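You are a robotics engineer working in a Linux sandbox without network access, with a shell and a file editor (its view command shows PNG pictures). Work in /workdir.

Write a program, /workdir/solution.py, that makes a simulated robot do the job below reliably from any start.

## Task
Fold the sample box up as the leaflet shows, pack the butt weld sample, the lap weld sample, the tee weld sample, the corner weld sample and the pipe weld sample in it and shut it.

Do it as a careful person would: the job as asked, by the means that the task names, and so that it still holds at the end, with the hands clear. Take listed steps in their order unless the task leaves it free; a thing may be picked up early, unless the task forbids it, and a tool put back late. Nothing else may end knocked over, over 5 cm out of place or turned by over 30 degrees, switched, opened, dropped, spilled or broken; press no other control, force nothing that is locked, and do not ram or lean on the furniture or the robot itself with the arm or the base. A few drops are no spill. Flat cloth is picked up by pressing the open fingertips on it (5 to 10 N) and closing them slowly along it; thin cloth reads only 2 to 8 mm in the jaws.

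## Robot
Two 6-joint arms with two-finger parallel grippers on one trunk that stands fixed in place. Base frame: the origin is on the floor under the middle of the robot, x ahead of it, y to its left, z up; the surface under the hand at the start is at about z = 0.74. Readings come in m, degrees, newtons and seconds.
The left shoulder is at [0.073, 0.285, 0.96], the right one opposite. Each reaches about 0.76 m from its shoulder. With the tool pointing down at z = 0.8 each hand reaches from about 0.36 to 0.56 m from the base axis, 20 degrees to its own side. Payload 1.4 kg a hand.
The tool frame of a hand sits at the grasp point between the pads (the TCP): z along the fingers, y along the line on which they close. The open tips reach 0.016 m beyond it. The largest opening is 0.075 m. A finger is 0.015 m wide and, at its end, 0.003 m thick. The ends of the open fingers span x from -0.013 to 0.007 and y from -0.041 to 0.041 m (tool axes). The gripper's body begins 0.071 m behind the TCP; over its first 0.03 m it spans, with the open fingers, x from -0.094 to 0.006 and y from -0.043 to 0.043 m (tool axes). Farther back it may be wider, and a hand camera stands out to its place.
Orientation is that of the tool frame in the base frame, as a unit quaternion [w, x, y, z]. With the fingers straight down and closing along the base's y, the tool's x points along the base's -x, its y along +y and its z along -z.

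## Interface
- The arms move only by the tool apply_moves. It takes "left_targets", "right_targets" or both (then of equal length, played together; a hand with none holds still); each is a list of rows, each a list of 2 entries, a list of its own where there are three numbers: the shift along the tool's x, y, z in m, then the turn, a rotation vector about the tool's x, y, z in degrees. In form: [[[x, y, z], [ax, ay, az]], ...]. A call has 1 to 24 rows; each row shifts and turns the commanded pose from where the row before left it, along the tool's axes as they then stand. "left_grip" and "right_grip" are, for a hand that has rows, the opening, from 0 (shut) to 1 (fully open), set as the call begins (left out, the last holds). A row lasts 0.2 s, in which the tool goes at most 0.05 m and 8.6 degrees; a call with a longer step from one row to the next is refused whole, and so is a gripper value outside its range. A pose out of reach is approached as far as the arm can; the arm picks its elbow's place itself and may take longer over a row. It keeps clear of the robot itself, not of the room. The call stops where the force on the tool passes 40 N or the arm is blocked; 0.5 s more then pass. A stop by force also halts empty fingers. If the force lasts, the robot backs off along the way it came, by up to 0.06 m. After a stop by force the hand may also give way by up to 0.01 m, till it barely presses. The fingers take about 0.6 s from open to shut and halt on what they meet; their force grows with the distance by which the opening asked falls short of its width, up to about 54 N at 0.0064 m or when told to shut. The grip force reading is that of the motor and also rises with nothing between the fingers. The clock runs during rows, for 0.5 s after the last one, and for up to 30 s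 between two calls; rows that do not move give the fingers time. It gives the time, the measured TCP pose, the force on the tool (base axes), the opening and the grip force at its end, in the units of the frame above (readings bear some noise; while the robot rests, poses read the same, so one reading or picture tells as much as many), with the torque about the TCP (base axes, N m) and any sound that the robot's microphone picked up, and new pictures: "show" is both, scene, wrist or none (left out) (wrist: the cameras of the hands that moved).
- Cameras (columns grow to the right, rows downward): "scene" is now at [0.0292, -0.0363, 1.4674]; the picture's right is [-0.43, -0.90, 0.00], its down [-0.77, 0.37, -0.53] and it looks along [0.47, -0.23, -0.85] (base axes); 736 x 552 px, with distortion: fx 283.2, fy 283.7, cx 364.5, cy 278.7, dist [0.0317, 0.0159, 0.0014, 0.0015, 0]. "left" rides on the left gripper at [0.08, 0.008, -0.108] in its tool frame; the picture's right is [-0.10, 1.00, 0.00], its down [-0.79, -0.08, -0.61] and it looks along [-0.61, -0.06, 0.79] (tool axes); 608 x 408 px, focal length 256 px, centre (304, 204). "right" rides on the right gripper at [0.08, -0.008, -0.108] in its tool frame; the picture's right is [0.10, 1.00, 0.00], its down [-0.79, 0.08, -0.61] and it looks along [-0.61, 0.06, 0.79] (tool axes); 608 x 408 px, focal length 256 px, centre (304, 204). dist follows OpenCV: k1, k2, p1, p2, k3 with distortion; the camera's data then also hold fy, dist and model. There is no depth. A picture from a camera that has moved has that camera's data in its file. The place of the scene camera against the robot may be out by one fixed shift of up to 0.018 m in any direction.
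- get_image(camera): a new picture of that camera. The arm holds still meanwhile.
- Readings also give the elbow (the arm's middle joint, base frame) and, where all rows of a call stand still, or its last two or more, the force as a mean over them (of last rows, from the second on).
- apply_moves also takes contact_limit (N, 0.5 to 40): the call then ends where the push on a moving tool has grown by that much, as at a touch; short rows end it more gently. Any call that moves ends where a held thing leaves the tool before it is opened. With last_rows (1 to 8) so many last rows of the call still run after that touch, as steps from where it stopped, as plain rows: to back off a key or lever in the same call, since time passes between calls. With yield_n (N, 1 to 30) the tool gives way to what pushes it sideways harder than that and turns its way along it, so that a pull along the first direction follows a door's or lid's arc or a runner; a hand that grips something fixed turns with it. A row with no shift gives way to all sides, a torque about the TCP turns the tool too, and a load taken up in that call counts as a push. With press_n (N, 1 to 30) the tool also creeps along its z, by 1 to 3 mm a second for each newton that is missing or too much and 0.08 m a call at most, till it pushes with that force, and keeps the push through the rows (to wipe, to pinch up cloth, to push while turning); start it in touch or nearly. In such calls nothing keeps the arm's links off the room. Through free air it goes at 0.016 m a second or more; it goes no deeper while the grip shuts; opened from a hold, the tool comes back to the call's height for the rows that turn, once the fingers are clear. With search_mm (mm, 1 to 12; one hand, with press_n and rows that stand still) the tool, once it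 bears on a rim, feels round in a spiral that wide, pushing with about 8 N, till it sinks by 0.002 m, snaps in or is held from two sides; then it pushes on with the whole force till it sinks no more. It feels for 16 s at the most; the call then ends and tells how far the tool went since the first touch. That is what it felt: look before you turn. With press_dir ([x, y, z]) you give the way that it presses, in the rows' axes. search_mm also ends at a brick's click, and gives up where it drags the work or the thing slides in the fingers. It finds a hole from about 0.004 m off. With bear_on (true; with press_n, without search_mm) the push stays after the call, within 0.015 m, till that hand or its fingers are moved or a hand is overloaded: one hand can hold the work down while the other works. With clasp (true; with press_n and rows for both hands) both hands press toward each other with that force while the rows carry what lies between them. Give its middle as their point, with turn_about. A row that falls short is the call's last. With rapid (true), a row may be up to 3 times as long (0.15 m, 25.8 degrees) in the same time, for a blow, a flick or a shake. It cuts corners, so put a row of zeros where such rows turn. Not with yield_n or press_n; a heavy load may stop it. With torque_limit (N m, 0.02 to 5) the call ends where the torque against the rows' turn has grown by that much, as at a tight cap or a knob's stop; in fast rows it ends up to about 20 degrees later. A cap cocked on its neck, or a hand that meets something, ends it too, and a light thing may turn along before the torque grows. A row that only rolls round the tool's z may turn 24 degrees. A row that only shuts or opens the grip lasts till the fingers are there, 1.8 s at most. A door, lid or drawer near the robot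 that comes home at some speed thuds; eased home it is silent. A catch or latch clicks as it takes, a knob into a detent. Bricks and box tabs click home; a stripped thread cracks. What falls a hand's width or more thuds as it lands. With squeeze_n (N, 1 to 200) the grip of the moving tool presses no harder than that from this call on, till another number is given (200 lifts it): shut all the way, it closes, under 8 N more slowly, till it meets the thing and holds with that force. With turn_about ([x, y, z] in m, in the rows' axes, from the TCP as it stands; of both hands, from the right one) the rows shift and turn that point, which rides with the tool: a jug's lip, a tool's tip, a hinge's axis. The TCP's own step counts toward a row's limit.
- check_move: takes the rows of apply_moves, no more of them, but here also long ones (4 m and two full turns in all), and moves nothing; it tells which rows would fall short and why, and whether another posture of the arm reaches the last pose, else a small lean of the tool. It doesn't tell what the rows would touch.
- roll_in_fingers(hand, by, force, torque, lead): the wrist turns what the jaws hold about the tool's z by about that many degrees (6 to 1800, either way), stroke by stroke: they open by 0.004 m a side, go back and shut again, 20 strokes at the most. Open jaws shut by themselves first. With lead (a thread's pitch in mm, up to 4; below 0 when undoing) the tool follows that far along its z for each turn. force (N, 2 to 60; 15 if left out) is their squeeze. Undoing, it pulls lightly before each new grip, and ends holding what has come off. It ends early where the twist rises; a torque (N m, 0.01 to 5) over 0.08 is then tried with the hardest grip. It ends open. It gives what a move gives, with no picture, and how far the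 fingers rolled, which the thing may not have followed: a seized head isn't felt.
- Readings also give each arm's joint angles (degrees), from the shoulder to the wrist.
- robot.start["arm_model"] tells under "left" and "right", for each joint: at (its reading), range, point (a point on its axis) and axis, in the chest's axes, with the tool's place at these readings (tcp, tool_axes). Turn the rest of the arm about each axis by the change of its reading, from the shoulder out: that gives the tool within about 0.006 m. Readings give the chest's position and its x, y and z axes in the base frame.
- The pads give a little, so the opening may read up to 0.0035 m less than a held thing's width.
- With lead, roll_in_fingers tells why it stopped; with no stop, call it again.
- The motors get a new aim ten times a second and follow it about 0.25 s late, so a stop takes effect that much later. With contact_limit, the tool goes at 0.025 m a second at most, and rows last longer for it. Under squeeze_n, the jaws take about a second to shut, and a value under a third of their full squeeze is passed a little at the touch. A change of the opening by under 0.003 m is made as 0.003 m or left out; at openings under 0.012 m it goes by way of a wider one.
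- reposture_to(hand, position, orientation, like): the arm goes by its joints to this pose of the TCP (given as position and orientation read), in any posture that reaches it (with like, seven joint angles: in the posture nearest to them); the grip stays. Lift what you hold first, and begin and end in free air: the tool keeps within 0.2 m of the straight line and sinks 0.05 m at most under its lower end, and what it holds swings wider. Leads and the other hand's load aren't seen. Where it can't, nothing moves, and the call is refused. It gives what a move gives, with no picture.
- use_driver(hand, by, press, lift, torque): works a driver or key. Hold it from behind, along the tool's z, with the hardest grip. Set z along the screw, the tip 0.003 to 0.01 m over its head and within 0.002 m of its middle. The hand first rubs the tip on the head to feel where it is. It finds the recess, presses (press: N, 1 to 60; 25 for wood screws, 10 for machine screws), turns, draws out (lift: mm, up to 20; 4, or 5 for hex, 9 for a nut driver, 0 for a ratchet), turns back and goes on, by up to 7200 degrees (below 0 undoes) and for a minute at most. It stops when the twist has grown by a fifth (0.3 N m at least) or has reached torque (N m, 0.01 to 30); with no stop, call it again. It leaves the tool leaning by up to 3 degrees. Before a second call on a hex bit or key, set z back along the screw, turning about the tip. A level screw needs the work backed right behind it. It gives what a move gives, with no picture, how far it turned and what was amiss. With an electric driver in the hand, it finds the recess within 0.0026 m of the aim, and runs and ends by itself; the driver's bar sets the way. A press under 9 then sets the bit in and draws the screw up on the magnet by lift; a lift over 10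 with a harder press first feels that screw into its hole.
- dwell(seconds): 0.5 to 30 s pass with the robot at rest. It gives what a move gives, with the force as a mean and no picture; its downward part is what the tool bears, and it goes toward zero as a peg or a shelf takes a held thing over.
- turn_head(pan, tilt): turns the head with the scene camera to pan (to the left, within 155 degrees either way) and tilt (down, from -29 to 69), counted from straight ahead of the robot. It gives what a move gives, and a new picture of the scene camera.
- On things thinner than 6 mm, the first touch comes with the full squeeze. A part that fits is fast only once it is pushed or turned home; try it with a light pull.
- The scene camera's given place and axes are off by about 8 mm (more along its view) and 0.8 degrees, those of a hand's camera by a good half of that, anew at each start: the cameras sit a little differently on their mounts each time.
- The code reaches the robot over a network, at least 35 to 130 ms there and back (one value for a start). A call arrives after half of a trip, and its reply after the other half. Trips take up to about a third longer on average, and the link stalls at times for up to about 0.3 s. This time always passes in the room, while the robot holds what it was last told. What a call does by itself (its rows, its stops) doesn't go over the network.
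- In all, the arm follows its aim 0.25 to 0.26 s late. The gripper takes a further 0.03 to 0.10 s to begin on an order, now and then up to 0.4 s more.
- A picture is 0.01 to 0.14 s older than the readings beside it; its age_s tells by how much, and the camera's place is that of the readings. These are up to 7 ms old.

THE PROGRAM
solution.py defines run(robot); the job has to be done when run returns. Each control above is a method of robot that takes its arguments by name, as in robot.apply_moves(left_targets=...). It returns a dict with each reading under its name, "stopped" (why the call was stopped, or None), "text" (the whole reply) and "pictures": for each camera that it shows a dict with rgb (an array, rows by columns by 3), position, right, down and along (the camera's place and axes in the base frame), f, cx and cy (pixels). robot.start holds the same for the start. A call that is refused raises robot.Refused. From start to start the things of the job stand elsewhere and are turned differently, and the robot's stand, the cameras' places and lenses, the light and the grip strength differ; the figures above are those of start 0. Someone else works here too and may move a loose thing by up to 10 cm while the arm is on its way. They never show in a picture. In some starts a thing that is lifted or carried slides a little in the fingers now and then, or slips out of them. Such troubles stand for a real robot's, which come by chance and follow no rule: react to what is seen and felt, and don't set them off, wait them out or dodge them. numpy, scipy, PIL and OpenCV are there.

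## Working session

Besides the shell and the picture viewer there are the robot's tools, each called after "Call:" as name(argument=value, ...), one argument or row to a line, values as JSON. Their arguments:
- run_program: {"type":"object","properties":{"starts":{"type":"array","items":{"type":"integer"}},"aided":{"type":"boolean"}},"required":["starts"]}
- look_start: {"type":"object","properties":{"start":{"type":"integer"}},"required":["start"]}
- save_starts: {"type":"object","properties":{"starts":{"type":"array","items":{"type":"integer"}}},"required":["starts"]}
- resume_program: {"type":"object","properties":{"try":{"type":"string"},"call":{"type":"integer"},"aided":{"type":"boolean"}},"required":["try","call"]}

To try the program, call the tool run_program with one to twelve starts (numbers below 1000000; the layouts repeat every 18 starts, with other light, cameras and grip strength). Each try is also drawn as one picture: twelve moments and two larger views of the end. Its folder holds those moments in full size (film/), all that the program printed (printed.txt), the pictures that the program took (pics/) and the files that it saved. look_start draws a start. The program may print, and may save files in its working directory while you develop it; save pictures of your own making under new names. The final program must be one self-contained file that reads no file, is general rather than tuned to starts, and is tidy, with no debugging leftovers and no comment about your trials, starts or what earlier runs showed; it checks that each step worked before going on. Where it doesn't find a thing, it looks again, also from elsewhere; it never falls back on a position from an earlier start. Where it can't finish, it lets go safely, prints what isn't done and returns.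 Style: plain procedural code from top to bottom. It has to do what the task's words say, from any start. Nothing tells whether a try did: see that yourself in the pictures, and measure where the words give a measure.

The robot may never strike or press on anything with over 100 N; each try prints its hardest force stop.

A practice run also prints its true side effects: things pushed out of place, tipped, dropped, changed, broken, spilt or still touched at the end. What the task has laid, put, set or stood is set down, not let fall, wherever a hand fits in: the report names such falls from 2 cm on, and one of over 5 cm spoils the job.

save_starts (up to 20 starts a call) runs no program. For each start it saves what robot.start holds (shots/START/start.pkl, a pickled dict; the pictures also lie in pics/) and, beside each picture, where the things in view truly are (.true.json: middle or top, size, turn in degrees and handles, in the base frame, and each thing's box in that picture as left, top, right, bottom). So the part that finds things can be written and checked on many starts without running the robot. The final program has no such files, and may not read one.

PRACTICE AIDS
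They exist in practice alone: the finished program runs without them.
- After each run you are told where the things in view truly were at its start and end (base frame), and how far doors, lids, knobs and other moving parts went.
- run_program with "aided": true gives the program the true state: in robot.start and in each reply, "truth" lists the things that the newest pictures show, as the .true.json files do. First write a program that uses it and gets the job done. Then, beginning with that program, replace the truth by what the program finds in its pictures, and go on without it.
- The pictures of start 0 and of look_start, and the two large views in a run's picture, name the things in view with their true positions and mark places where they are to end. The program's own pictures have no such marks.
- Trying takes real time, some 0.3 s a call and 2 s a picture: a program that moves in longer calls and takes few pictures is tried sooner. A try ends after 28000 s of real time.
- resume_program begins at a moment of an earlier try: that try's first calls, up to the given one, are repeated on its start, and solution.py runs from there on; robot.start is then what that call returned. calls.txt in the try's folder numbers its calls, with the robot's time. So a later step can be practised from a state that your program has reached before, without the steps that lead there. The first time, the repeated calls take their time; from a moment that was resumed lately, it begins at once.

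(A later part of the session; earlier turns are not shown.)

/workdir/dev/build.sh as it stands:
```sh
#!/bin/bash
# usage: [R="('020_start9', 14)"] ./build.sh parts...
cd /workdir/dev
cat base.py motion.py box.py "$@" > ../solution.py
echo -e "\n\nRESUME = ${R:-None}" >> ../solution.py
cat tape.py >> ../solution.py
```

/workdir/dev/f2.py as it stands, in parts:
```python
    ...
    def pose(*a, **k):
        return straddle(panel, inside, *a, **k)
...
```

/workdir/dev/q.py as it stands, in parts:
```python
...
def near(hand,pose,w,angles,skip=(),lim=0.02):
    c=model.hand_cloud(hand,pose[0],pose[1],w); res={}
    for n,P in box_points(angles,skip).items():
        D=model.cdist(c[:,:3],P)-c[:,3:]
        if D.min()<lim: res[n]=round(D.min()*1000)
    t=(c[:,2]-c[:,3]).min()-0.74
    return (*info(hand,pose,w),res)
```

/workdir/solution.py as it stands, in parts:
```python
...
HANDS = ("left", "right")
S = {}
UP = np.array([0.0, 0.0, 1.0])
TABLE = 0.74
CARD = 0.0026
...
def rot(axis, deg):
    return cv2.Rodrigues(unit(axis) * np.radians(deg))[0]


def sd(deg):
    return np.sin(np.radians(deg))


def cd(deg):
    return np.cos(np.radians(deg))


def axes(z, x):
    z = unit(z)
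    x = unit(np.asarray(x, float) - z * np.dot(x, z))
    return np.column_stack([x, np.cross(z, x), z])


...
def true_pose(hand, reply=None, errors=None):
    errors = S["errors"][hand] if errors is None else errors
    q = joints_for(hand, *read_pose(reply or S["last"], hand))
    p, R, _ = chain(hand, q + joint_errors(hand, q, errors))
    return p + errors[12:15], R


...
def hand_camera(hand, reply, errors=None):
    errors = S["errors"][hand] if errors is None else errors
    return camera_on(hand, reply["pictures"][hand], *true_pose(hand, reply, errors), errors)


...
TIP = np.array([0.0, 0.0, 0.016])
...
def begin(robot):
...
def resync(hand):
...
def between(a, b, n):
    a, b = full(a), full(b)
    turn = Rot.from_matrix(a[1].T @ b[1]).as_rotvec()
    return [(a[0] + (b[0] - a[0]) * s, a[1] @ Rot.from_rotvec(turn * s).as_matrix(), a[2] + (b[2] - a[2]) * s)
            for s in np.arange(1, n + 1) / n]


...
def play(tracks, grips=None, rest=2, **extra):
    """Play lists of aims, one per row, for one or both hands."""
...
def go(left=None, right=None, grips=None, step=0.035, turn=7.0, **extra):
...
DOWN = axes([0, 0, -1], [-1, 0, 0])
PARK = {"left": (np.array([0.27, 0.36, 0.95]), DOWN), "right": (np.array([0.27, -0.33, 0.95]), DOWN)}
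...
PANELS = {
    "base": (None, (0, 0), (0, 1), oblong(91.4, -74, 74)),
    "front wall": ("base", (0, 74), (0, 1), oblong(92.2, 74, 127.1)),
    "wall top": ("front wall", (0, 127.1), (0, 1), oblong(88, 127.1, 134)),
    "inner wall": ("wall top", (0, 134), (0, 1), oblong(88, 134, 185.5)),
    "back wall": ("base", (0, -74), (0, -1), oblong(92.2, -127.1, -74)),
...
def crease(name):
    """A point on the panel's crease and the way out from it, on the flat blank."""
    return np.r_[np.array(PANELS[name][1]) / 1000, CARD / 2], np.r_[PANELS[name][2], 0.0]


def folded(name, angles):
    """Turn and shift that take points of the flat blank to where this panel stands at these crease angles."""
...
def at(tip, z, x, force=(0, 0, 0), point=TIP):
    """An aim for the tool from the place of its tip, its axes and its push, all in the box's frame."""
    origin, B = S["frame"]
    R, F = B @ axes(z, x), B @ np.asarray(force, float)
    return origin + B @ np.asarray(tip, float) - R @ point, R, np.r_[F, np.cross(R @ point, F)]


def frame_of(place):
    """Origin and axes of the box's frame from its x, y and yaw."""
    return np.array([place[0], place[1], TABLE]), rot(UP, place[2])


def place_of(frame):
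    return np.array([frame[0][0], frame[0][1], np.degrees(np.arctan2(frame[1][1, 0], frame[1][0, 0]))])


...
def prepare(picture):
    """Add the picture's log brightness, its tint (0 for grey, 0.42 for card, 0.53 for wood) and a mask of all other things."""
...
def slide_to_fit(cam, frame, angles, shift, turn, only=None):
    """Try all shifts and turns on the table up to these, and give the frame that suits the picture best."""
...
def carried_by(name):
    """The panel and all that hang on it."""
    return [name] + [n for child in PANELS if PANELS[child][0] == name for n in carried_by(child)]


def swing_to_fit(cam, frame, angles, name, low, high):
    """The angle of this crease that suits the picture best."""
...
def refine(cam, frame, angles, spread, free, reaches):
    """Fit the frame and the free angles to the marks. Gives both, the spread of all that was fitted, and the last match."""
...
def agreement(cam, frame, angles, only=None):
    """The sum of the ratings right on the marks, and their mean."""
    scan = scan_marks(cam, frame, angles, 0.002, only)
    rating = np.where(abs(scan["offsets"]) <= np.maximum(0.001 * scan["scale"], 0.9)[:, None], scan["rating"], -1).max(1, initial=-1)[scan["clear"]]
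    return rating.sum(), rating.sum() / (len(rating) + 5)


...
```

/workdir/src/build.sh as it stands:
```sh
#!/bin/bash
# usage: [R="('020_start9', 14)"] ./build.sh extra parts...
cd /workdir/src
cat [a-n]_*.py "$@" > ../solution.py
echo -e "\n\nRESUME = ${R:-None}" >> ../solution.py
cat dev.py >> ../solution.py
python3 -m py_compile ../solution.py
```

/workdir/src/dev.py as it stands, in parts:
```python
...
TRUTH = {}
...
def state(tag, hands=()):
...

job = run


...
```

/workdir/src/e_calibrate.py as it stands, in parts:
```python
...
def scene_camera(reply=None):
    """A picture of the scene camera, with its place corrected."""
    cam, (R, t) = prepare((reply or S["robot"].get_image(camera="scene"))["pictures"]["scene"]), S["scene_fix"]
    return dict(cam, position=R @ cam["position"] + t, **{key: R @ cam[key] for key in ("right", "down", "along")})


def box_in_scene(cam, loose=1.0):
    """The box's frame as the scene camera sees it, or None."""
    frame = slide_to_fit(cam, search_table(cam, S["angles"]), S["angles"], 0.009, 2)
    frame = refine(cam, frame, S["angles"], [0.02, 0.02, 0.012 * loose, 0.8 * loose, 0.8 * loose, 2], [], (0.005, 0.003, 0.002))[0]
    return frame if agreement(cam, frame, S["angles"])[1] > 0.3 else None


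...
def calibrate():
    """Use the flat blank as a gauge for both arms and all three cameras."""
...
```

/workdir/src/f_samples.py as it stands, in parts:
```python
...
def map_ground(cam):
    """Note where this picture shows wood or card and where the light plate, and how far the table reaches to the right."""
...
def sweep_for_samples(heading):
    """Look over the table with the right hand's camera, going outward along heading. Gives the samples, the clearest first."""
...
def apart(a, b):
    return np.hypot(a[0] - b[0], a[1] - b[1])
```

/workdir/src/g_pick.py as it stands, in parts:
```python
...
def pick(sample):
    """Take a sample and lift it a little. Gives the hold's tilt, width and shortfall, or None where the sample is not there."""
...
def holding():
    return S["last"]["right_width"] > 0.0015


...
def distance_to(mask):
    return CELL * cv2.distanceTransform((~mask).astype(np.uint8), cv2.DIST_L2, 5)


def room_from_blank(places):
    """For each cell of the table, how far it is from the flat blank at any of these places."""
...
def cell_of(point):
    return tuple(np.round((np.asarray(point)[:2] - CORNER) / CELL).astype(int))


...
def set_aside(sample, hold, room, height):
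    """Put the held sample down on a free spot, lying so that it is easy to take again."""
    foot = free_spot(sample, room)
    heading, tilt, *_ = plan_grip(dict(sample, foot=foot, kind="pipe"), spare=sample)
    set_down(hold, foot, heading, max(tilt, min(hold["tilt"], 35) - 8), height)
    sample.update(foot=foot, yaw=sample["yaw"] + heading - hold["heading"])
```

```bash
cd /workdir/src && cat > h_track.py <<'EOF'


SIDES = ("far side", "near side")
# Poses from which a hand's camera overlooks the box: the tip (m) in the box's frame, the fingers' way and the camera's side.
OUTLOOKS = {"left": [((0, 0.05, 0.15), (0, 0, -1), (0, 1, 0)), ((-0.03, 0.06, 0.16), (0, 0, -1), (-1, 0, 0)), ((0.02, 0.1, 0.14), (0, -0.3, -1), (-0.5, 1, 0))],
            "right": [((-0.085, -0.16, 0.17), (0.27, 0, -1), (-1, 0, 0)), ((0, -0.22, 0.2), (0, 0.1, -1), (0, -1, 0)), ((-0.06, -0.2, 0.17), (0.2, 0.2, -1), (-1, -1, 0))]}


def see_box(hand, free):
    """Measure the box's place, and the angles that free gives ranges for, in this hand's newest picture. Tells whether that worked."""
    prepare(S["last"]["pictures"][hand])
    cam, angles = hand_camera(hand, S["last"]), dict(S["angles"])
    steady = [name for name in PANELS if not any(name in carried_by(loose) for loose in free)]
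    frame = slide_to_fit(cam, S["frame"], angles, 0.021, 6, steady)
    for name, (low, high) in free.items():
        angles[name] = swing_to_fit(cam, frame, angles, name, low, high)
    names = list(free) + [name for name in SIDES if name not in free and angles.get(name, 0) > 25]
    frame, angles, spread, _ = refine(cam, frame, angles, [0.005, 0.005, 0.002, 0.7, 0.7, 2], names, (0.003, 0.002, 0.0012))
    strength, mean = agreement(cam, frame, angles)
    if strength < 60 or mean < 0.3 or max(spread[:2]) > 0.002 or any(agreement(cam, frame, angles, carried_by(name))[0] < 3 for name in free):
        return False
    S["frame"], S["angles"] = frame_of(place_of(frame)), angles
    return True


def raised(hand, height=0.88):
    p, R, _ = S["aim"][hand]
    return np.r_[p[:2], max(p[2], height)], R


def overlook(hand, free):
    """Look at the box from one outlook after the other, till it is measured."""
    for outlook in OUTLOOKS[hand]:
        go(**{hand: [raised(hand), at(*outlook)]}, show="wrist", rest=3)
        if see_box(hand, free):
            return True
    return False


def look(hand, free):
    """Measure the box in the hand's newest picture, else from elsewhere."""
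    if not (hand in S["last"].get("pictures", {}) and see_box(hand, free) or overlook(hand, free)):
        raise RuntimeError("the box is not where it was")


def park(*hands):
    go(**{hand: [raised(hand), PARK[hand]] for hand in hands}, rest=0)


def let_go():
    """Open both hands where they stand, draw them back and park them."""
    for hand in HANDS:
        for stage in range(3):
            try:
                resync(hand)
                p, R, _ = S["aim"][hand]
                if stage == 0:
                    go(**{hand: (p, R)}, grips={hand: np.clip(S["last"][hand + "_width"] / 0.075 + 0.15, 0.3, 1)}, rest=3)
                elif stage == 1 and p[2] < 0.9:
                    go(**{hand: (p - 0.05 * R[:, 2] + 0.02 * UP, R)}, step=0.015, rest=0)
                elif stage == 2:
                    park(hand)
            except (RuntimeError, S["robot"].Refused):
                pass


def find_box(hand, free):
    """Seek the box all over the table with the scene camera, then measure it from near."""
    park(*HANDS)
    frame = box_in_scene(scene_camera(), 0.2)
    if frame is not None:
        S["frame"] = frame_of(place_of(frame))
    if not overlook(hand, free):
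        raise RuntimeError("the box was not found")


def see_to(what, act, done, hand="left", free={}, tries=4):
    """Act till the step is done. After a mishap, let go and find the box again."""
    lost = False
    for _ in range(tries):
        try:
            if lost:
                find_box(hand, free)
            lost = False
            if not done():
                act()
            if done():
                return
        except (RuntimeError, S["robot"].Refused) as mishap:
            print(f"{what}: {mishap}")
            lost = True
            let_go()
    raise RuntimeError(f"could not {what}")


def off_place(place, shift, turn):
    now = place_of(S["frame"])
    return apart(now, place) > shift or abs(now[2] - place[2]) > turn


def drag_fingers(height, press=0, pull=np.zeros((2, 3))):
    """Aims for the shut left hand on the base and the shut right hand on the lid."""
    origin, B = S["frame"]
    aims = {}
    for hand, spot, R, force in zip(HANDS, ((0, 0.02), (0.02, -0.2)), (DOWN, axes([0, 0.25, -1], [0, -1, 0])), pull - press * UP):
        aims[hand] = origin + B @ [*spot, height] - R @ TIP, R, np.r_[force, np.cross(R @ TIP, force)]
    return aims


def drag(place):
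    """Press both shut hands on the card and slide it to this place."""
    start = place_of(S["frame"])
    for height in (0.15, 0.015):
        go(**{hand: [raised(hand), aim] if height > 0.1 else aim for hand, aim in drag_fingers(height).items()}, grips=dict.fromkeys(HANDS, 0), squeeze_n=20, rest=0)
    go(**drag_fingers(CARD - 0.002), step=0.006, rest=0)
    go(**drag_fingers(CARD, 5))
    began = np.array([true_pose(hand)[0] - aim[0] for hand, aim in drag_fingers(CARD).items()])
    tracks = {hand: [] for hand in HANDS}
    for share in np.linspace(0, 1, int(max(apart(start, place) / 0.01, abs(start[2] - place[2]) / 2.5)) + 2)[1:]:
        S["frame"] = frame_of(start + share * (place - start))
        for hand, aim in drag_fingers(CARD, 5).items():
            tracks[hand].append(aim)
    play(tracks)
    pull = np.zeros((2, 3))
    for _ in range(4):
        lag = (began - [true_pose(hand)[0] - aim[0] for hand, aim in drag_fingers(CARD).items()]) * [1, 1, 0]
        if abs(lag).max() < 0.002:
            break
        pull = np.clip(pull + 110 * lag, -4, 4)
        go(**drag_fingers(CARD, 5, pull))
    go(**{hand: (true_pose(hand)[0] + 0.002 * UP, S["aim"][hand][1]) for hand in HANDS}, rest=1)
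    go(**drag_fingers(0.13), rest=0)
    park("right")
    if not overlook("left", {}):
        raise RuntimeError("the box is not where it was")


def bring_to(place, shift=0.018, turn=7):
    """Drag the box to this place where it stands too far from it."""
    for _ in range(3):
        if off_place(place, shift, turn):
            drag(np.array(place))
    if off_place(place, shift + 0.006, turn + 2):
        raise RuntimeError("the box would not slide")
EOF
cat > i_fold.py <<'EOF'


# Where the box is to stand (x, y, yaw) so that the arms reach well.
FLAT_PLACE, NEAR_PLACE, WORK_PLACE = (0.32, 0.14, 0), (0.362, 0.145, 0), (0.335, 0.135, 0)
FAR_WING_PLACE, NEAR_WING_PLACE, PACK_PLACE = (0.358, 0.14, -8), (0.362, 0.14, 4), (0.34, 0.125, 0)
EARS = ("far back ear", "near back ear", "far front ear", "near front ear")
SET_TIME = 4


def angle(name):
    return S["angles"].get(name, 0)


def on_panel(name, angles, point, heading, camera, back=0, moment=0):
    """An aim that has the panel between the jaws: the tip at a point of the flat blank (mm), the fingers along heading."""
    R, t = folded(name, angles)
    Z = np.array([cd(heading), sd(heading), 0])
    tip = np.r_[np.array(point) / 1000, CARD / 2] - back * Z
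    p, tool, wrench = at(R @ tip + t, R @ Z, R @ np.cross(UP, Z) * camera)
    return p, tool, wrench + np.r_[0, 0, 0, S["frame"][1] @ R @ np.cross(crease(name)[1], UP) * moment]


def pinch(hand, aim, squeeze):
    go(**{hand: aim}, grips={hand: 0}, squeeze_n=squeeze, rest=4)
    if not 0.0004 < S["last"][hand + "_width"] < 0.012:
        raise RuntimeError("the fingers missed the card")


def side_lean(name, tilt):
    return 0 if name == "far side" else 0.75 * max(0, tilt - 20)


def straddle(name, inside, tilt, width, press=0, z=CARD, outer=0):
    """The inner fingertip on the base, inside (m) from the crease; the outer finger beyond the side's edge."""
    hinge, out = crease(name)
    Z, X, lean = out * sd(tilt) - UP * cd(tilt), np.array([0, 1.0, 0]), side_lean(name, tilt)
    Z, X = Z * cd(lean) - X * sd(lean), X * cd(lean) + Z * sd(lean)
    side = -np.sign(axes(Z, X)[:, 1] @ out)
    p, R, wrench = at(hinge * [1, 1, 0] - out * inside + UP * z, Z, X, [0, 0, -press], np.array([-0.002, side * (width / 2 + 0.001), 0.016]))
    return p, R, wrench + np.r_[-outer * UP, np.cross(R @ [-0.002, -side * width / 2, 0.016], -outer * UP)]


def side_grip(name, hand, bend, lean=0, back=0, moment=0):
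    m, h = (1 if name == "far side" else -1), (1 if hand == "left" else -1)
    return on_panel(name, {name: bend}, (104 * m, 0), 90 + 90 * m + lean * m * h, -m * h, back, moment)


def lever_side(name):
    """Clamp the side's edge against a fingertip that bears on the base, and rock the hand to bend the side up.
    Tells whether the side came up so far that the hand now holds it by its faces."""
    def stance_of(bend):
        return min(0.025, 0.069 - 0.0535 * cd(bend)), 0.0535 * sd(bend)

    def width(tilt):
        return inside * cd(tilt) + np.sqrt(max(0.0535 ** 2 - (rise + inside * sd(tilt)) ** 2, 0)) - 0.001

    go(left=[raised("left", 0.86), straddle(name, 0.015, -2, 0.075, z=0.085)], grips={"left": 1}, show="wrist", rest=3)
    look("left", {name: (max(angle(name) - 10, 0), angle(name) + 10)})
    (inside, rise), top = stance_of(angle(name)), 43
    go(left=[straddle(name, inside, -2, 0.075, z=0.07), straddle(name, inside, -2, 0.075, z=0.01)], step=0.02)
    go(left=straddle(name, inside, -2, 0.075, z=-0.003), step=0.005)
    go(left=straddle(name, inside, -2, 0.075, 17, z=0, outer=2), step=0.02)
    play({"left": between(S["aim"]["left"], straddle(name, inside, -2, width(0), 17, outer=1), 3)}, grips={"left": 0}, squeeze_n=11, rest=3)
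    play({"left": [straddle(name, inside, tilt, width(tilt), 17) for tilt in np.arange(5.5, top + 1, 7.5)]}, rest=0)
    if angle(name) > 15 and S["last"]["left_width"] < 0.035:
        pinch("left", side_grip(name, "left", 125, side_lean(name, 35)), 40)
        return True
    shift = np.clip(NEAR_PLACE[0] - S["frame"][0][0], 0, 0.015) if name == "near side" else 0
    p, R, wrench = straddle(name, inside, top, 0.075, 3)
    go(left=(p + [shift, 0, 0], R, wrench), grips={"left": 1}, rest=1)
    go(left=[(p + [shift, 0, 0.03] + S["frame"][1] @ crease(name)[1] * 0.01, R), straddle(name, 0.015, 0, 0.075, z=0.12)], show="wrist")
    look("left", {name: (0, 80)})
    return False


def pinch_side(name, hand, lean):
    go(**{hand: [raised(hand), side_grip(name, hand, 88, lean, 0.08)]}, grips={hand: 0.8}, show="wrist", rest=3)
    see_box(hand, {name: (angle(name) - 15, angle(name) + 15)})
    p, R, _ = side_grip(name, hand, 88, lean)
    go(**{hand: (p + S["frame"][1] @ crease(name)[1] * 0.025 * cd(angle(name)), R)}, step=0.02)
    pinch(hand, (p, R), 40)


def overfold_side(name, hand, lean, start):
    """Bend the held side far past upright and give the crease time to set."""
    go(**{hand: [side_grip(name, hand, a, lean, moment=max(a - 90, 0) / 130) for a in np.linspace(start, 146 - lean / 16, 5)[1:]]})
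    S["robot"].dwell(seconds=SET_TIME)
    go(**{hand: [side_grip(name, hand, a, lean) for a in np.linspace(145, 88, 4)[1:]]})


def leave_side(name, hand, place, lean=0):
    """Carry the box by the held side to this place, let go and look."""
    S["frame"] = frame_of(place)
    go(**{hand: side_grip(name, hand, 86, lean)}, step=0.015)
    go(**{hand: side_grip(name, hand, 86, lean)}, grips={hand: 0.45}, rest=2)
    go(**{hand: side_grip(name, hand, 86, lean, 0.085)}, show="wrist")
    S["angles"][name] = 80
    look(hand, {name: (35, 100)})


def fold_far_side():
    name = "far side"
    if angle(name) > 45:
        bring_to(WORK_PLACE, 0.04, 10)
        pinch_side(name, "left", 0)
        overfold_side(name, "left", 0, 90)
    else:
        bring_to(FLAT_PLACE, 0.022 if angle(name) > 5 else 0.012, 9 if angle(name) > 5 else 4)
        if not lever_side(name):
            return
        overfold_side(name, "left", 0, 120)
    leave_side(name, "left", NEAR_PLACE)


def fold_near_side():
    name = "near side"
    if angle(name) <= 45:
        bring_to(NEAR_PLACE, 0.022, 9)
        if lever_side(name):
            leave_side(name, "left", WORK_PLACE)
        return
    bring_to(WORK_PLACE, 0.015)
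    park("left")
    pinch_side(name, "right", 33)
    overfold_side(name, "right", 33, 90)
    leave_side(name, "right", WORK_PLACE, 33)


def ear_grip(name, bend, back=0, side=87):
    m, n = (1 if "far" in name else -1), (1 if "front" in name else -1)
    return on_panel(name, {PANELS[name][0]: side, name: bend}, (121 * m, 114 * n), 90 + 90 * m, -n, back, max(bend - 90, 0) / 300)


def fold_ears():
    """Hold the blank down by its lid and bend in each ear that still stands out."""
    bring_to(WORK_PLACE)
    tip, Z, X = np.array([0, -0.25, 0.005]), [0, sd(30), -cd(30)], [0, -1, 0]
    go(right=[raised("right"), at(tip + 0.12 * UP, Z, X), at(tip + 0.012 * UP, Z, X)], grips={"right": 1}, rest=1)
    go(right=at(tip - 0.002 * UP, Z, X), step=0.006, rest=1)
    go(right=at(tip, Z, X, -14 * UP))
    if not overlook("left", {}):
        raise RuntimeError("the box is not where it was")
    for name in EARS:
        if angle(name) < 74:
            first = max(angle(name), 15)
            p, R = ear_grip(name, angle(name), 0, angle(PANELS[name][0]))[0], ear_grip(name, first)[1]
            go(left=(p + 0.055 * UP, R), grips={"left": 0.7}, rest=0)
            go(left=(p, R), step=0.02)
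            pinch("left", ear_grip(name, first), 30)
            go(left=[ear_grip(name, a) for a in np.linspace(first, 145, 12)[1:]], turn=8.3)
            S["robot"].dwell(seconds=SET_TIME)
            go(left=[ear_grip(name, a) for a in np.linspace(145, 88, 5)[1:]], turn=8.3, rest=1)
            go(left=ear_grip(name, 88), grips={"left": 0.3}, rest=2)
            go(left=ear_grip(name, 88, 0.06), show="wrist")
            look("left", {name: (0, 110)})
    go(right=at(tip + 0.05 * UP, Z, X), rest=0)
    park("right")


def tipped(pose, name, bend, press=0):
    """The aim carried along as the box is tipped about the crease of this wall."""
    origin, B = S["frame"]
    hinge, out = crease(name)
    turn, pivot = rot(B @ np.cross(UP, out), bend), origin + B @ hinge
    return pivot + turn @ (pose[0] - pivot), turn @ pose[1], np.r_[-press * UP, 0, 0, 0]


def tip_box(grip, wall, top):
    """Tip the held box onto this wall, so that the table bends its crease."""
    go(left=[tipped(grip, wall, a, 2) for a in np.linspace(0, top, 9)[1:]])
    S["robot"].dwell(seconds=SET_TIME)
    go(left=[tipped(grip, wall, a) for a in np.linspace(top, 0, 9)[1:]])


def raise_front_wall():
    def grip(bend, back=0):
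        return on_panel("far side", {"far side": bend}, (110, 30), 158, -1, back)

    bring_to(WORK_PLACE)
    go(left=[raised("left", 0.85), grip(angle("far side"), 0.07)], grips={"left": 0.5}, rest=0)
    go(left=grip(angle("far side")), step=0.02)
    pinch("left", grip(88), 60)
    tip_box(grip(88), "front wall", 76)
    go(left=grip(88), grips={"left": 0.4}, rest=2)
    go(left=grip(88, 0.07), show="wrist")
    look("left", {"front wall": (0, 80)})


def astride(tip, tilt, width, force=(0, 0, 0)):
    """The left hand with its jaws along v: the leading fingertip at (v, z) in mm, the fingers pointing back by tilt."""
    return at(np.r_[0, tip] / 1000, [0, -sd(tilt), -cd(tilt)], [-1, 0, 0], force, np.array([-0.002, -width / 2, 0.016]))


def on_inner_wall(front, fold, reach, tilt, push):
    """The leading fingertip on the inner wall's outer face, reach (mm) from the base along the card."""
    top = min(0.6 * fold, 90)
    R, t = folded("inner wall", {"front wall": front, "wall top": top, "inner wall": fold - top})
    tip = R @ [0, 0.074 + reach / 1000, -0.001] + t
    return astride(1000 * tip[1:], tilt, 0.05, push * R[:, 2] if np.isscalar(push) else push)


def near_grip(bend, back=0, press=0):
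    p, R, _ = on_panel("near side", {"near side": bend}, (-110, -8), 30, -1, back)
    return p, R, np.r_[-press * UP, 0, 0, 0]


# The inner wall's way over the ears: its bend, the finger's place on it (mm), the hand's tilt and its push (N).
ROLL = ((25, 96, 35, (0, -2, -1)), (50, 95, 20, (0, -2, -2.5)), (75, 93, 5, (0, -1, -4)), (100, 91, 0, (0, 0, -4)),
        (120, 91, 0, (0, 1, -4)), (140, 91, 0, (0, 2, -4)), (160, 93, 0, (0, 3, -3)))
ROLLED = {"front wall": 88, "wall top": 80, "inner wall": 100, "far front ear": 89, "near front ear": 89}


def roll_front_wall():
    """Hold the near side; push the front wall up, roll the inner wall over the ears and press its tabs home."""
    bring_to(WORK_PLACE)
    go(right=[raised("right"), near_grip(angle("near side"), 0.07)], left=[raised("left"), astride((190, 120), 45, 0.05)], grips={"right": 0.5, "left": 0.67}, rest=0)
    go(right=near_grip(angle("near side")), step=0.02)
    pinch("right", near_grip(91, 0, 1), 60)
    go(right=near_grip(91, 0, 6))
    first = angle("front wall") - 7
    go(left=[astride((190, 55), 45, 0.05), on_inner_wall(first, 0, 96, 45, 0)], rest=0)
    go(left=[on_inner_wall(a, 0, 96, 45, 1) for a in np.linspace(first + 8, 86, 6)], step=0.015)
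    for fold, reach, tilt, push in ROLL:
        go(left=on_inner_wall(88, fold, reach, tilt, push), step=0.006, turn=4)
    go(left=astride((50, 11), -8, 0.05, (0, 3, 0)), step=0.005, turn=3)
    go(left=astride((62, 11), -8, 0.016), grips={"left": 0}, squeeze_n=60, step=0.01, rest=7)
    go(left=astride((66, 13), 0, 0.009), step=0.005, turn=3)
    for height, opening in ((13, 0.125), (6, 0.125), (8, 0.17), (8, 0.3)):
        go(left=astride((66, height), 0, 0.009), grips={"left": opening}, step=0.002, rest=4)
    go(left=astride((70, 100), 0, 0), right=near_grip(91, 0, 1))
    go(right=near_grip(90), grips={"right": 0.4}, rest=2)
    go(right=near_grip(90, 0.08), rest=0)
    park("right")
    S["angles"].update(ROLLED)
    look_at_front()


def look_at_front():
    go(left=astride((70, 105), 0, 0), grips={"left": 0.5}, show="wrist")
    look("left", {"front wall": (55, 95), "wall top": (20, 95), "inner wall": (20, 110)})


def seat_tabs():
    """Grip the double wall lightly and slide down it, so that the tabs go into their slots."""
    go(left=astride((55, 100), 0, 0.03), grips={"left": 0.4}, rest=0)
    go(left=astride((55, 28), 0, 0.03), step=0.02)
    go(left=astride((70, 28), 0, 0), grips={"left": 0}, squeeze_n=18, rest=6)
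    for height in (22, 12):
        if S["clicks"] < 2:
            go(left=astride((70, height), 0, 0, -21 * UP), step=0.003)
    go(left=true_pose("left"))
    go(left=S["aim"]["left"], grips={"left": 0.3})
    look_at_front()


def lock_front_wall():
    if angle("wall top") + angle("inner wall") < 150:
        S["clicks"] = 0
        roll_front_wall()
    if angle("wall top") + angle("inner wall") >= 150 and S["clicks"] < 2:
        seat_tabs()


def holder(bend=89, back=0, press=0):
    p, R, _ = on_panel("near side", {"near side": bend}, (-112, 15), -32, 1, back)
    return p, R, np.r_[-press * UP, 0, 0, 0]


def take_hold():
    """Grip the near side with the left hand, unless it does so already."""
    if not 0.0004 < S["last"]["left_width"] < 0.008:
        bring_to(WORK_PLACE, 0.045, 14)
        go(left=[raised("left"), holder(back=0.07)], grips={"left": 0.5}, rest=0)
        go(left=holder(), step=0.02)
        pinch("left", holder(), 60)


def carry(place):
    take_hold()
    S["frame"] = frame_of(place)
    go(left=holder(), step=0.015, rest=1)
    go(left=holder(press=6))


def look_at_lid(free):
    if not overlook("right", free):
        raise RuntimeError("the lid was not seen")


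def raise_back_wall():
    carry((0.335, 0.145, 0))
    tip_box(holder(), "back wall", 66)
    carry(FAR_WING_PLACE)
    S["angles"]["back wall"] = 25
    look_at_lid({"back wall": (0, 60)})


def wing_grip(name, bend, back=0):
    m = 1 if name == "far wing" else -1
    return on_panel(name, {**S["angles"], name: bend}, (116 * m, -222), 95 + 5 * m, m, back, bend / 900)


def fold_wing(name):
    place, first = (FAR_WING_PLACE, 10) if name == "far wing" else (NEAR_WING_PLACE, 38)
    if off_place(place, 0.008, 4) or S["last"]["left_width"] > 0.008:
        carry(place)
        look_at_lid({"back wall": (0, 60)})
    first = max(first, angle(name))
    p, R = wing_grip(name, angle(name))[0], wing_grip(name, first)[1]
    go(right=[(p - 0.07 * R[:, 2] + 0.04 * UP, R), (p - 0.06 * R[:, 2], R)], grips={"right": 0.7}, rest=0)
    go(right=(p, R), step=0.02)
    pinch("right", wing_grip(name, first), 40)
    go(right=[wing_grip(name, a) for a in np.linspace(first, 152, 12)[1:]], turn=8.3)
    S["robot"].dwell(seconds=SET_TIME)
    go(right=[wing_grip(name, a) for a in np.linspace(152, 90, 5)[1:]], turn=8.3, rest=1)
    go(right=wing_grip(name, 90), grips={"right": 0.3}, rest=2)
    go(right=wing_grip(name, 90, 0.08), rest=0)
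    S["angles"][name] = 86
    look_at_lid({"back wall": (0, 60), name: (0, 110)})


def flap_grip(bend, back=0):
    return on_panel("flap", {**S["angles"], "lid": angle("lid") - bend / 8, "flap": bend}, (0, -282), 62, 1, back, bend / 900)


def fold_flap():
    if off_place(NEAR_WING_PLACE, 0.008, 4) or S["last"]["left_width"] > 0.008:
        carry(NEAR_WING_PLACE)
        look_at_lid({"back wall": (0, 60)})
    first, top = angle("flap"), 108 + angle("flap") / 4
    p, R, _ = flap_grip(first, 0.07)
    go(right=[(p + 0.05 * UP, R), (p, R)], grips={"right": 0.7}, rest=0)
    go(right=flap_grip(first), step=0.02)
    pinch("right", flap_grip(first), 40)
    go(right=[flap_grip(a) for a in np.linspace(first, top, 10)[1:]], turn=8.3)
    S["robot"].dwell(seconds=SET_TIME)
    go(right=[flap_grip(a) for a in np.linspace(top, 0.6 * top, 4)[1:]], turn=8.3, rest=1)
    go(right=flap_grip(0.6 * top), grips={"right": 0.4}, rest=2)
    go(right=flap_grip(0.6 * top, 0.07), rest=0)
    S["angles"]["flap"] = 60
    look_at_lid({"back wall": (0, 60), "flap": (0, 100)})


def release_box(place):
    carry(place)
    go(left=holder(), rest=1)
    go(left=holder(), grips={"left": 0.35}, rest=2)
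    go(left=holder(back=0.08), rest=0)
    park("left")
    look_at_lid({"back wall": (0, 60)})


def fold_box():
    for name, act in zip(SIDES, (fold_far_side, fold_near_side)):
        see_to(f"fold the {name}", act, lambda: angle(name) >= 76, free={name: (0, 100)}, tries=10)
    see_to("fold the ears", fold_ears, lambda: min(map(angle, EARS)) >= 74, free={name: (0, 110) for name in EARS})
    see_to("raise the front wall", raise_front_wall, lambda: angle("front wall") >= 28, free={"front wall": (0, 80)})
    see_to("lock the front wall", lock_front_wall, lambda: S["clicks"] >= 2 and angle("wall top") + angle("inner wall") >= 165,
           free={"front wall": (20, 95), "wall top": (0, 95), "inner wall": (0, 110)}, tries=6)
    lid = {"back wall": (0, 60)}
    see_to("raise the back wall", raise_back_wall, lambda: angle("back wall") >= 17, "right", lid)
    for name in ("far wing", "near wing"):
        see_to(f"fold the {name}", lambda: fold_wing(name), lambda: angle(name) >= 79, "right", {**lid, name: (0, 110)})
    see_to("fold the flap", fold_flap, lambda: angle("flap") >= 48, "right", {**lid, "flap": (0, 100)})
EOF
cat > j_pack.py <<'EOF'


def blank_room():
    """How far each cell is from all places that the flat blank takes or passes."""
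    start = place_of(S["frame"])
    return room_from_blank([start + share * (FLAT_PLACE - start) for share in np.linspace(0, 1, 7)] + [NEAR_PLACE, WORK_PLACE, (0.335, 0.125, 0), (0.362, 0.135, 0)])


def find_samples(count):
    """Note the loose samples, looking in more directions where some are missing."""
    found = []
    for heading in (0, -22, 25, 55):
        for sample in sweep_for_samples(heading) if len(found) < count and (heading >= 0 or S["table_edge"] < -0.52) else []:
            if is_loose(sample) and all(apart(sample["foot"], other["foot"]) > 0.035 for other in found):
                found.append(sample)
    S["samples"] = sorted(found, key=lambda sample: -sample["quality"])[:count]


def is_loose(sample):
    """Whether this may be a sample that is yet to be packed, and not a part of the other things on the table."""
    u, v, _ = S["frame"][1].T @ (sample["foot"] - S["frame"][0])
    packed = angle("front wall") > 60 and abs(u) < 0.095 and abs(v) < 0.08
    return not packed and (sample["foot"][1] < S["sample_side"] or S["bare"][cell_of(sample["foot"])] > 0.015)


def clear_the_way():
    """Set aside every sample that lies on the blank or where it is to go."""
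    room = blank_room()
    for _ in range(12):
        in_way = [sample for sample in S["samples"] if room[cell_of(sample["foot"])] < 0.04]
        if not in_way:
            return park("right")
        sample = min(in_way, key=lambda sample: sample["foot"][1])
        try:
            hold = pick(sample)
            if hold:
                set_aside(sample, hold, room, 0.79)
                continue
        except (RuntimeError, S["robot"].Refused) as mishap:
            print(f"set a sample aside: {mishap}")
        put_back()
        find_samples(5)
    raise RuntimeError("could not clear the blank")


def put_back():
    """Lower whatever the right hand still holds till it rests, then let go."""
    if holding() and S["last"]["right_finger_force"] > 10:
        p, R = true_pose("right")
        try:
            go(right=(np.r_[p[:2], TABLE + 0.014], R), step=0.01, contact_limit=12)
        except (RuntimeError, S["robot"].Refused):
            pass
    let_go()
EOF
cat > x2.py <<'EOF'


def prepare_table():
    cam = scene_camera()
    map_ground(cam)
    S["bare"], S["sample_side"] = distance_to(~S["wood"]), S["frame"][0][1] - 0.17
    find_samples(5)


def run(robot):
    begin(robot)
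    robot.turn_head(pan=0, tilt=65)
    park(*HANDS)
    calibrate(); state('cal')
    prepare_table(); show_samples()
    clear_the_way(); show_samples()
    fold_box()
EOF
python3 - <<'EOF'
s=open('/workdir/src/dev.py').read()
s=s.replace("job = run\n",'''def sample_text(s):
    out = f"{s['kind']}({1000 * s['foot'][0]:.0f},{1000 * s['foot'][1]:.0f},{1000 * s['foot'][2] - 740:.0f},y{s['yaw'] % 180:.0f},q{s['quality']:.2f})"
    known = [(apart(TRUTH[n]["centre"], s["foot"]), n) for n in SAMPLES if n in TRUTH]
    if known:
        d, n = min(known)
        out += f"~{n[:3] if n != s['kind'] else ''}{1000 * d:.0f}"
    return out


def show_samples():
    print("  samples", f"edge {S['table_edge']:.3f}", *map(sample_text, S["samples"]))


def spy(name, after):
    inner = globals().get(name)
    if inner is None:
        return

    def outer(*a, **k):
        r = inner(*a, **k)
        after(r, *a, **k)
        return r
    globals()[name] = outer


def spy_agreement(r, cam, frame, angles, only=None):
    if only is None:
        S["q"] = r


spy("agreement", spy_agreement)
spy("see_box", lambda r, hand, free: state(f"{hand[0]} {'ok' if r else 'BAD'} {S['q'][0]:.0f}/{S['q'][1]:.2f}"))
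spy("pick", lambda r, sample: print(f"  pick #{S['robot'].n}", sample_text(sample), r and {k: round(float(v), 4) for k, v in r.items()}))
spy("set_down", lambda r, hold, foot, heading, tilt, height: print(f"  down #{S['robot'].n}", np.round(foot, 3), round(heading), round(tilt)))
spy("drag", lambda r, place: print("  dragged to", place))
spy("find_samples", lambda r, count: show_samples())
job = run
''')
open('/workdir/src/dev.py','w').write(s)
s=open('/workdir/src/e_calibrate.py').read()
s=s.replace('''def box_in_scene(cam, loose=1.0):
    """The box's frame as the scene camera sees it, or None."""''','''def box_in_scene(cam, loose=1.0):
    """The box's frame as the scene camera sees it, or None; loose scales how far the camera's height and tilt may be out."""''')
open('/workdir/src/e_calibrate.py','w').write(s)
EOF
sed -i 's/prepare_table(); show_samples()/prepare_table()/' x2.py; ./build.sh x2.py; grep -n "^def \(angle\|look\|park\|drag\|holding\|raised\|pinch\|carry\|apart\|block\|outline\|placed\)\b" ../solution.py; python3 -m pyflakes ../solution.py 2>/dev/null | head
```

```text
305:def outline(name, angles):
367:def placed(panels, panel, points):
657:def block(along, across, up):
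765:def apart(a, b):
878:def holding():
953:def raised(hand, height=0.88):
967:def look(hand, free):
973:def park(*hands):
1037:def drag(place):
1081:def angle(name):
1094:def pinch(hand, aim, squeeze):
1349:def carry(place):
```

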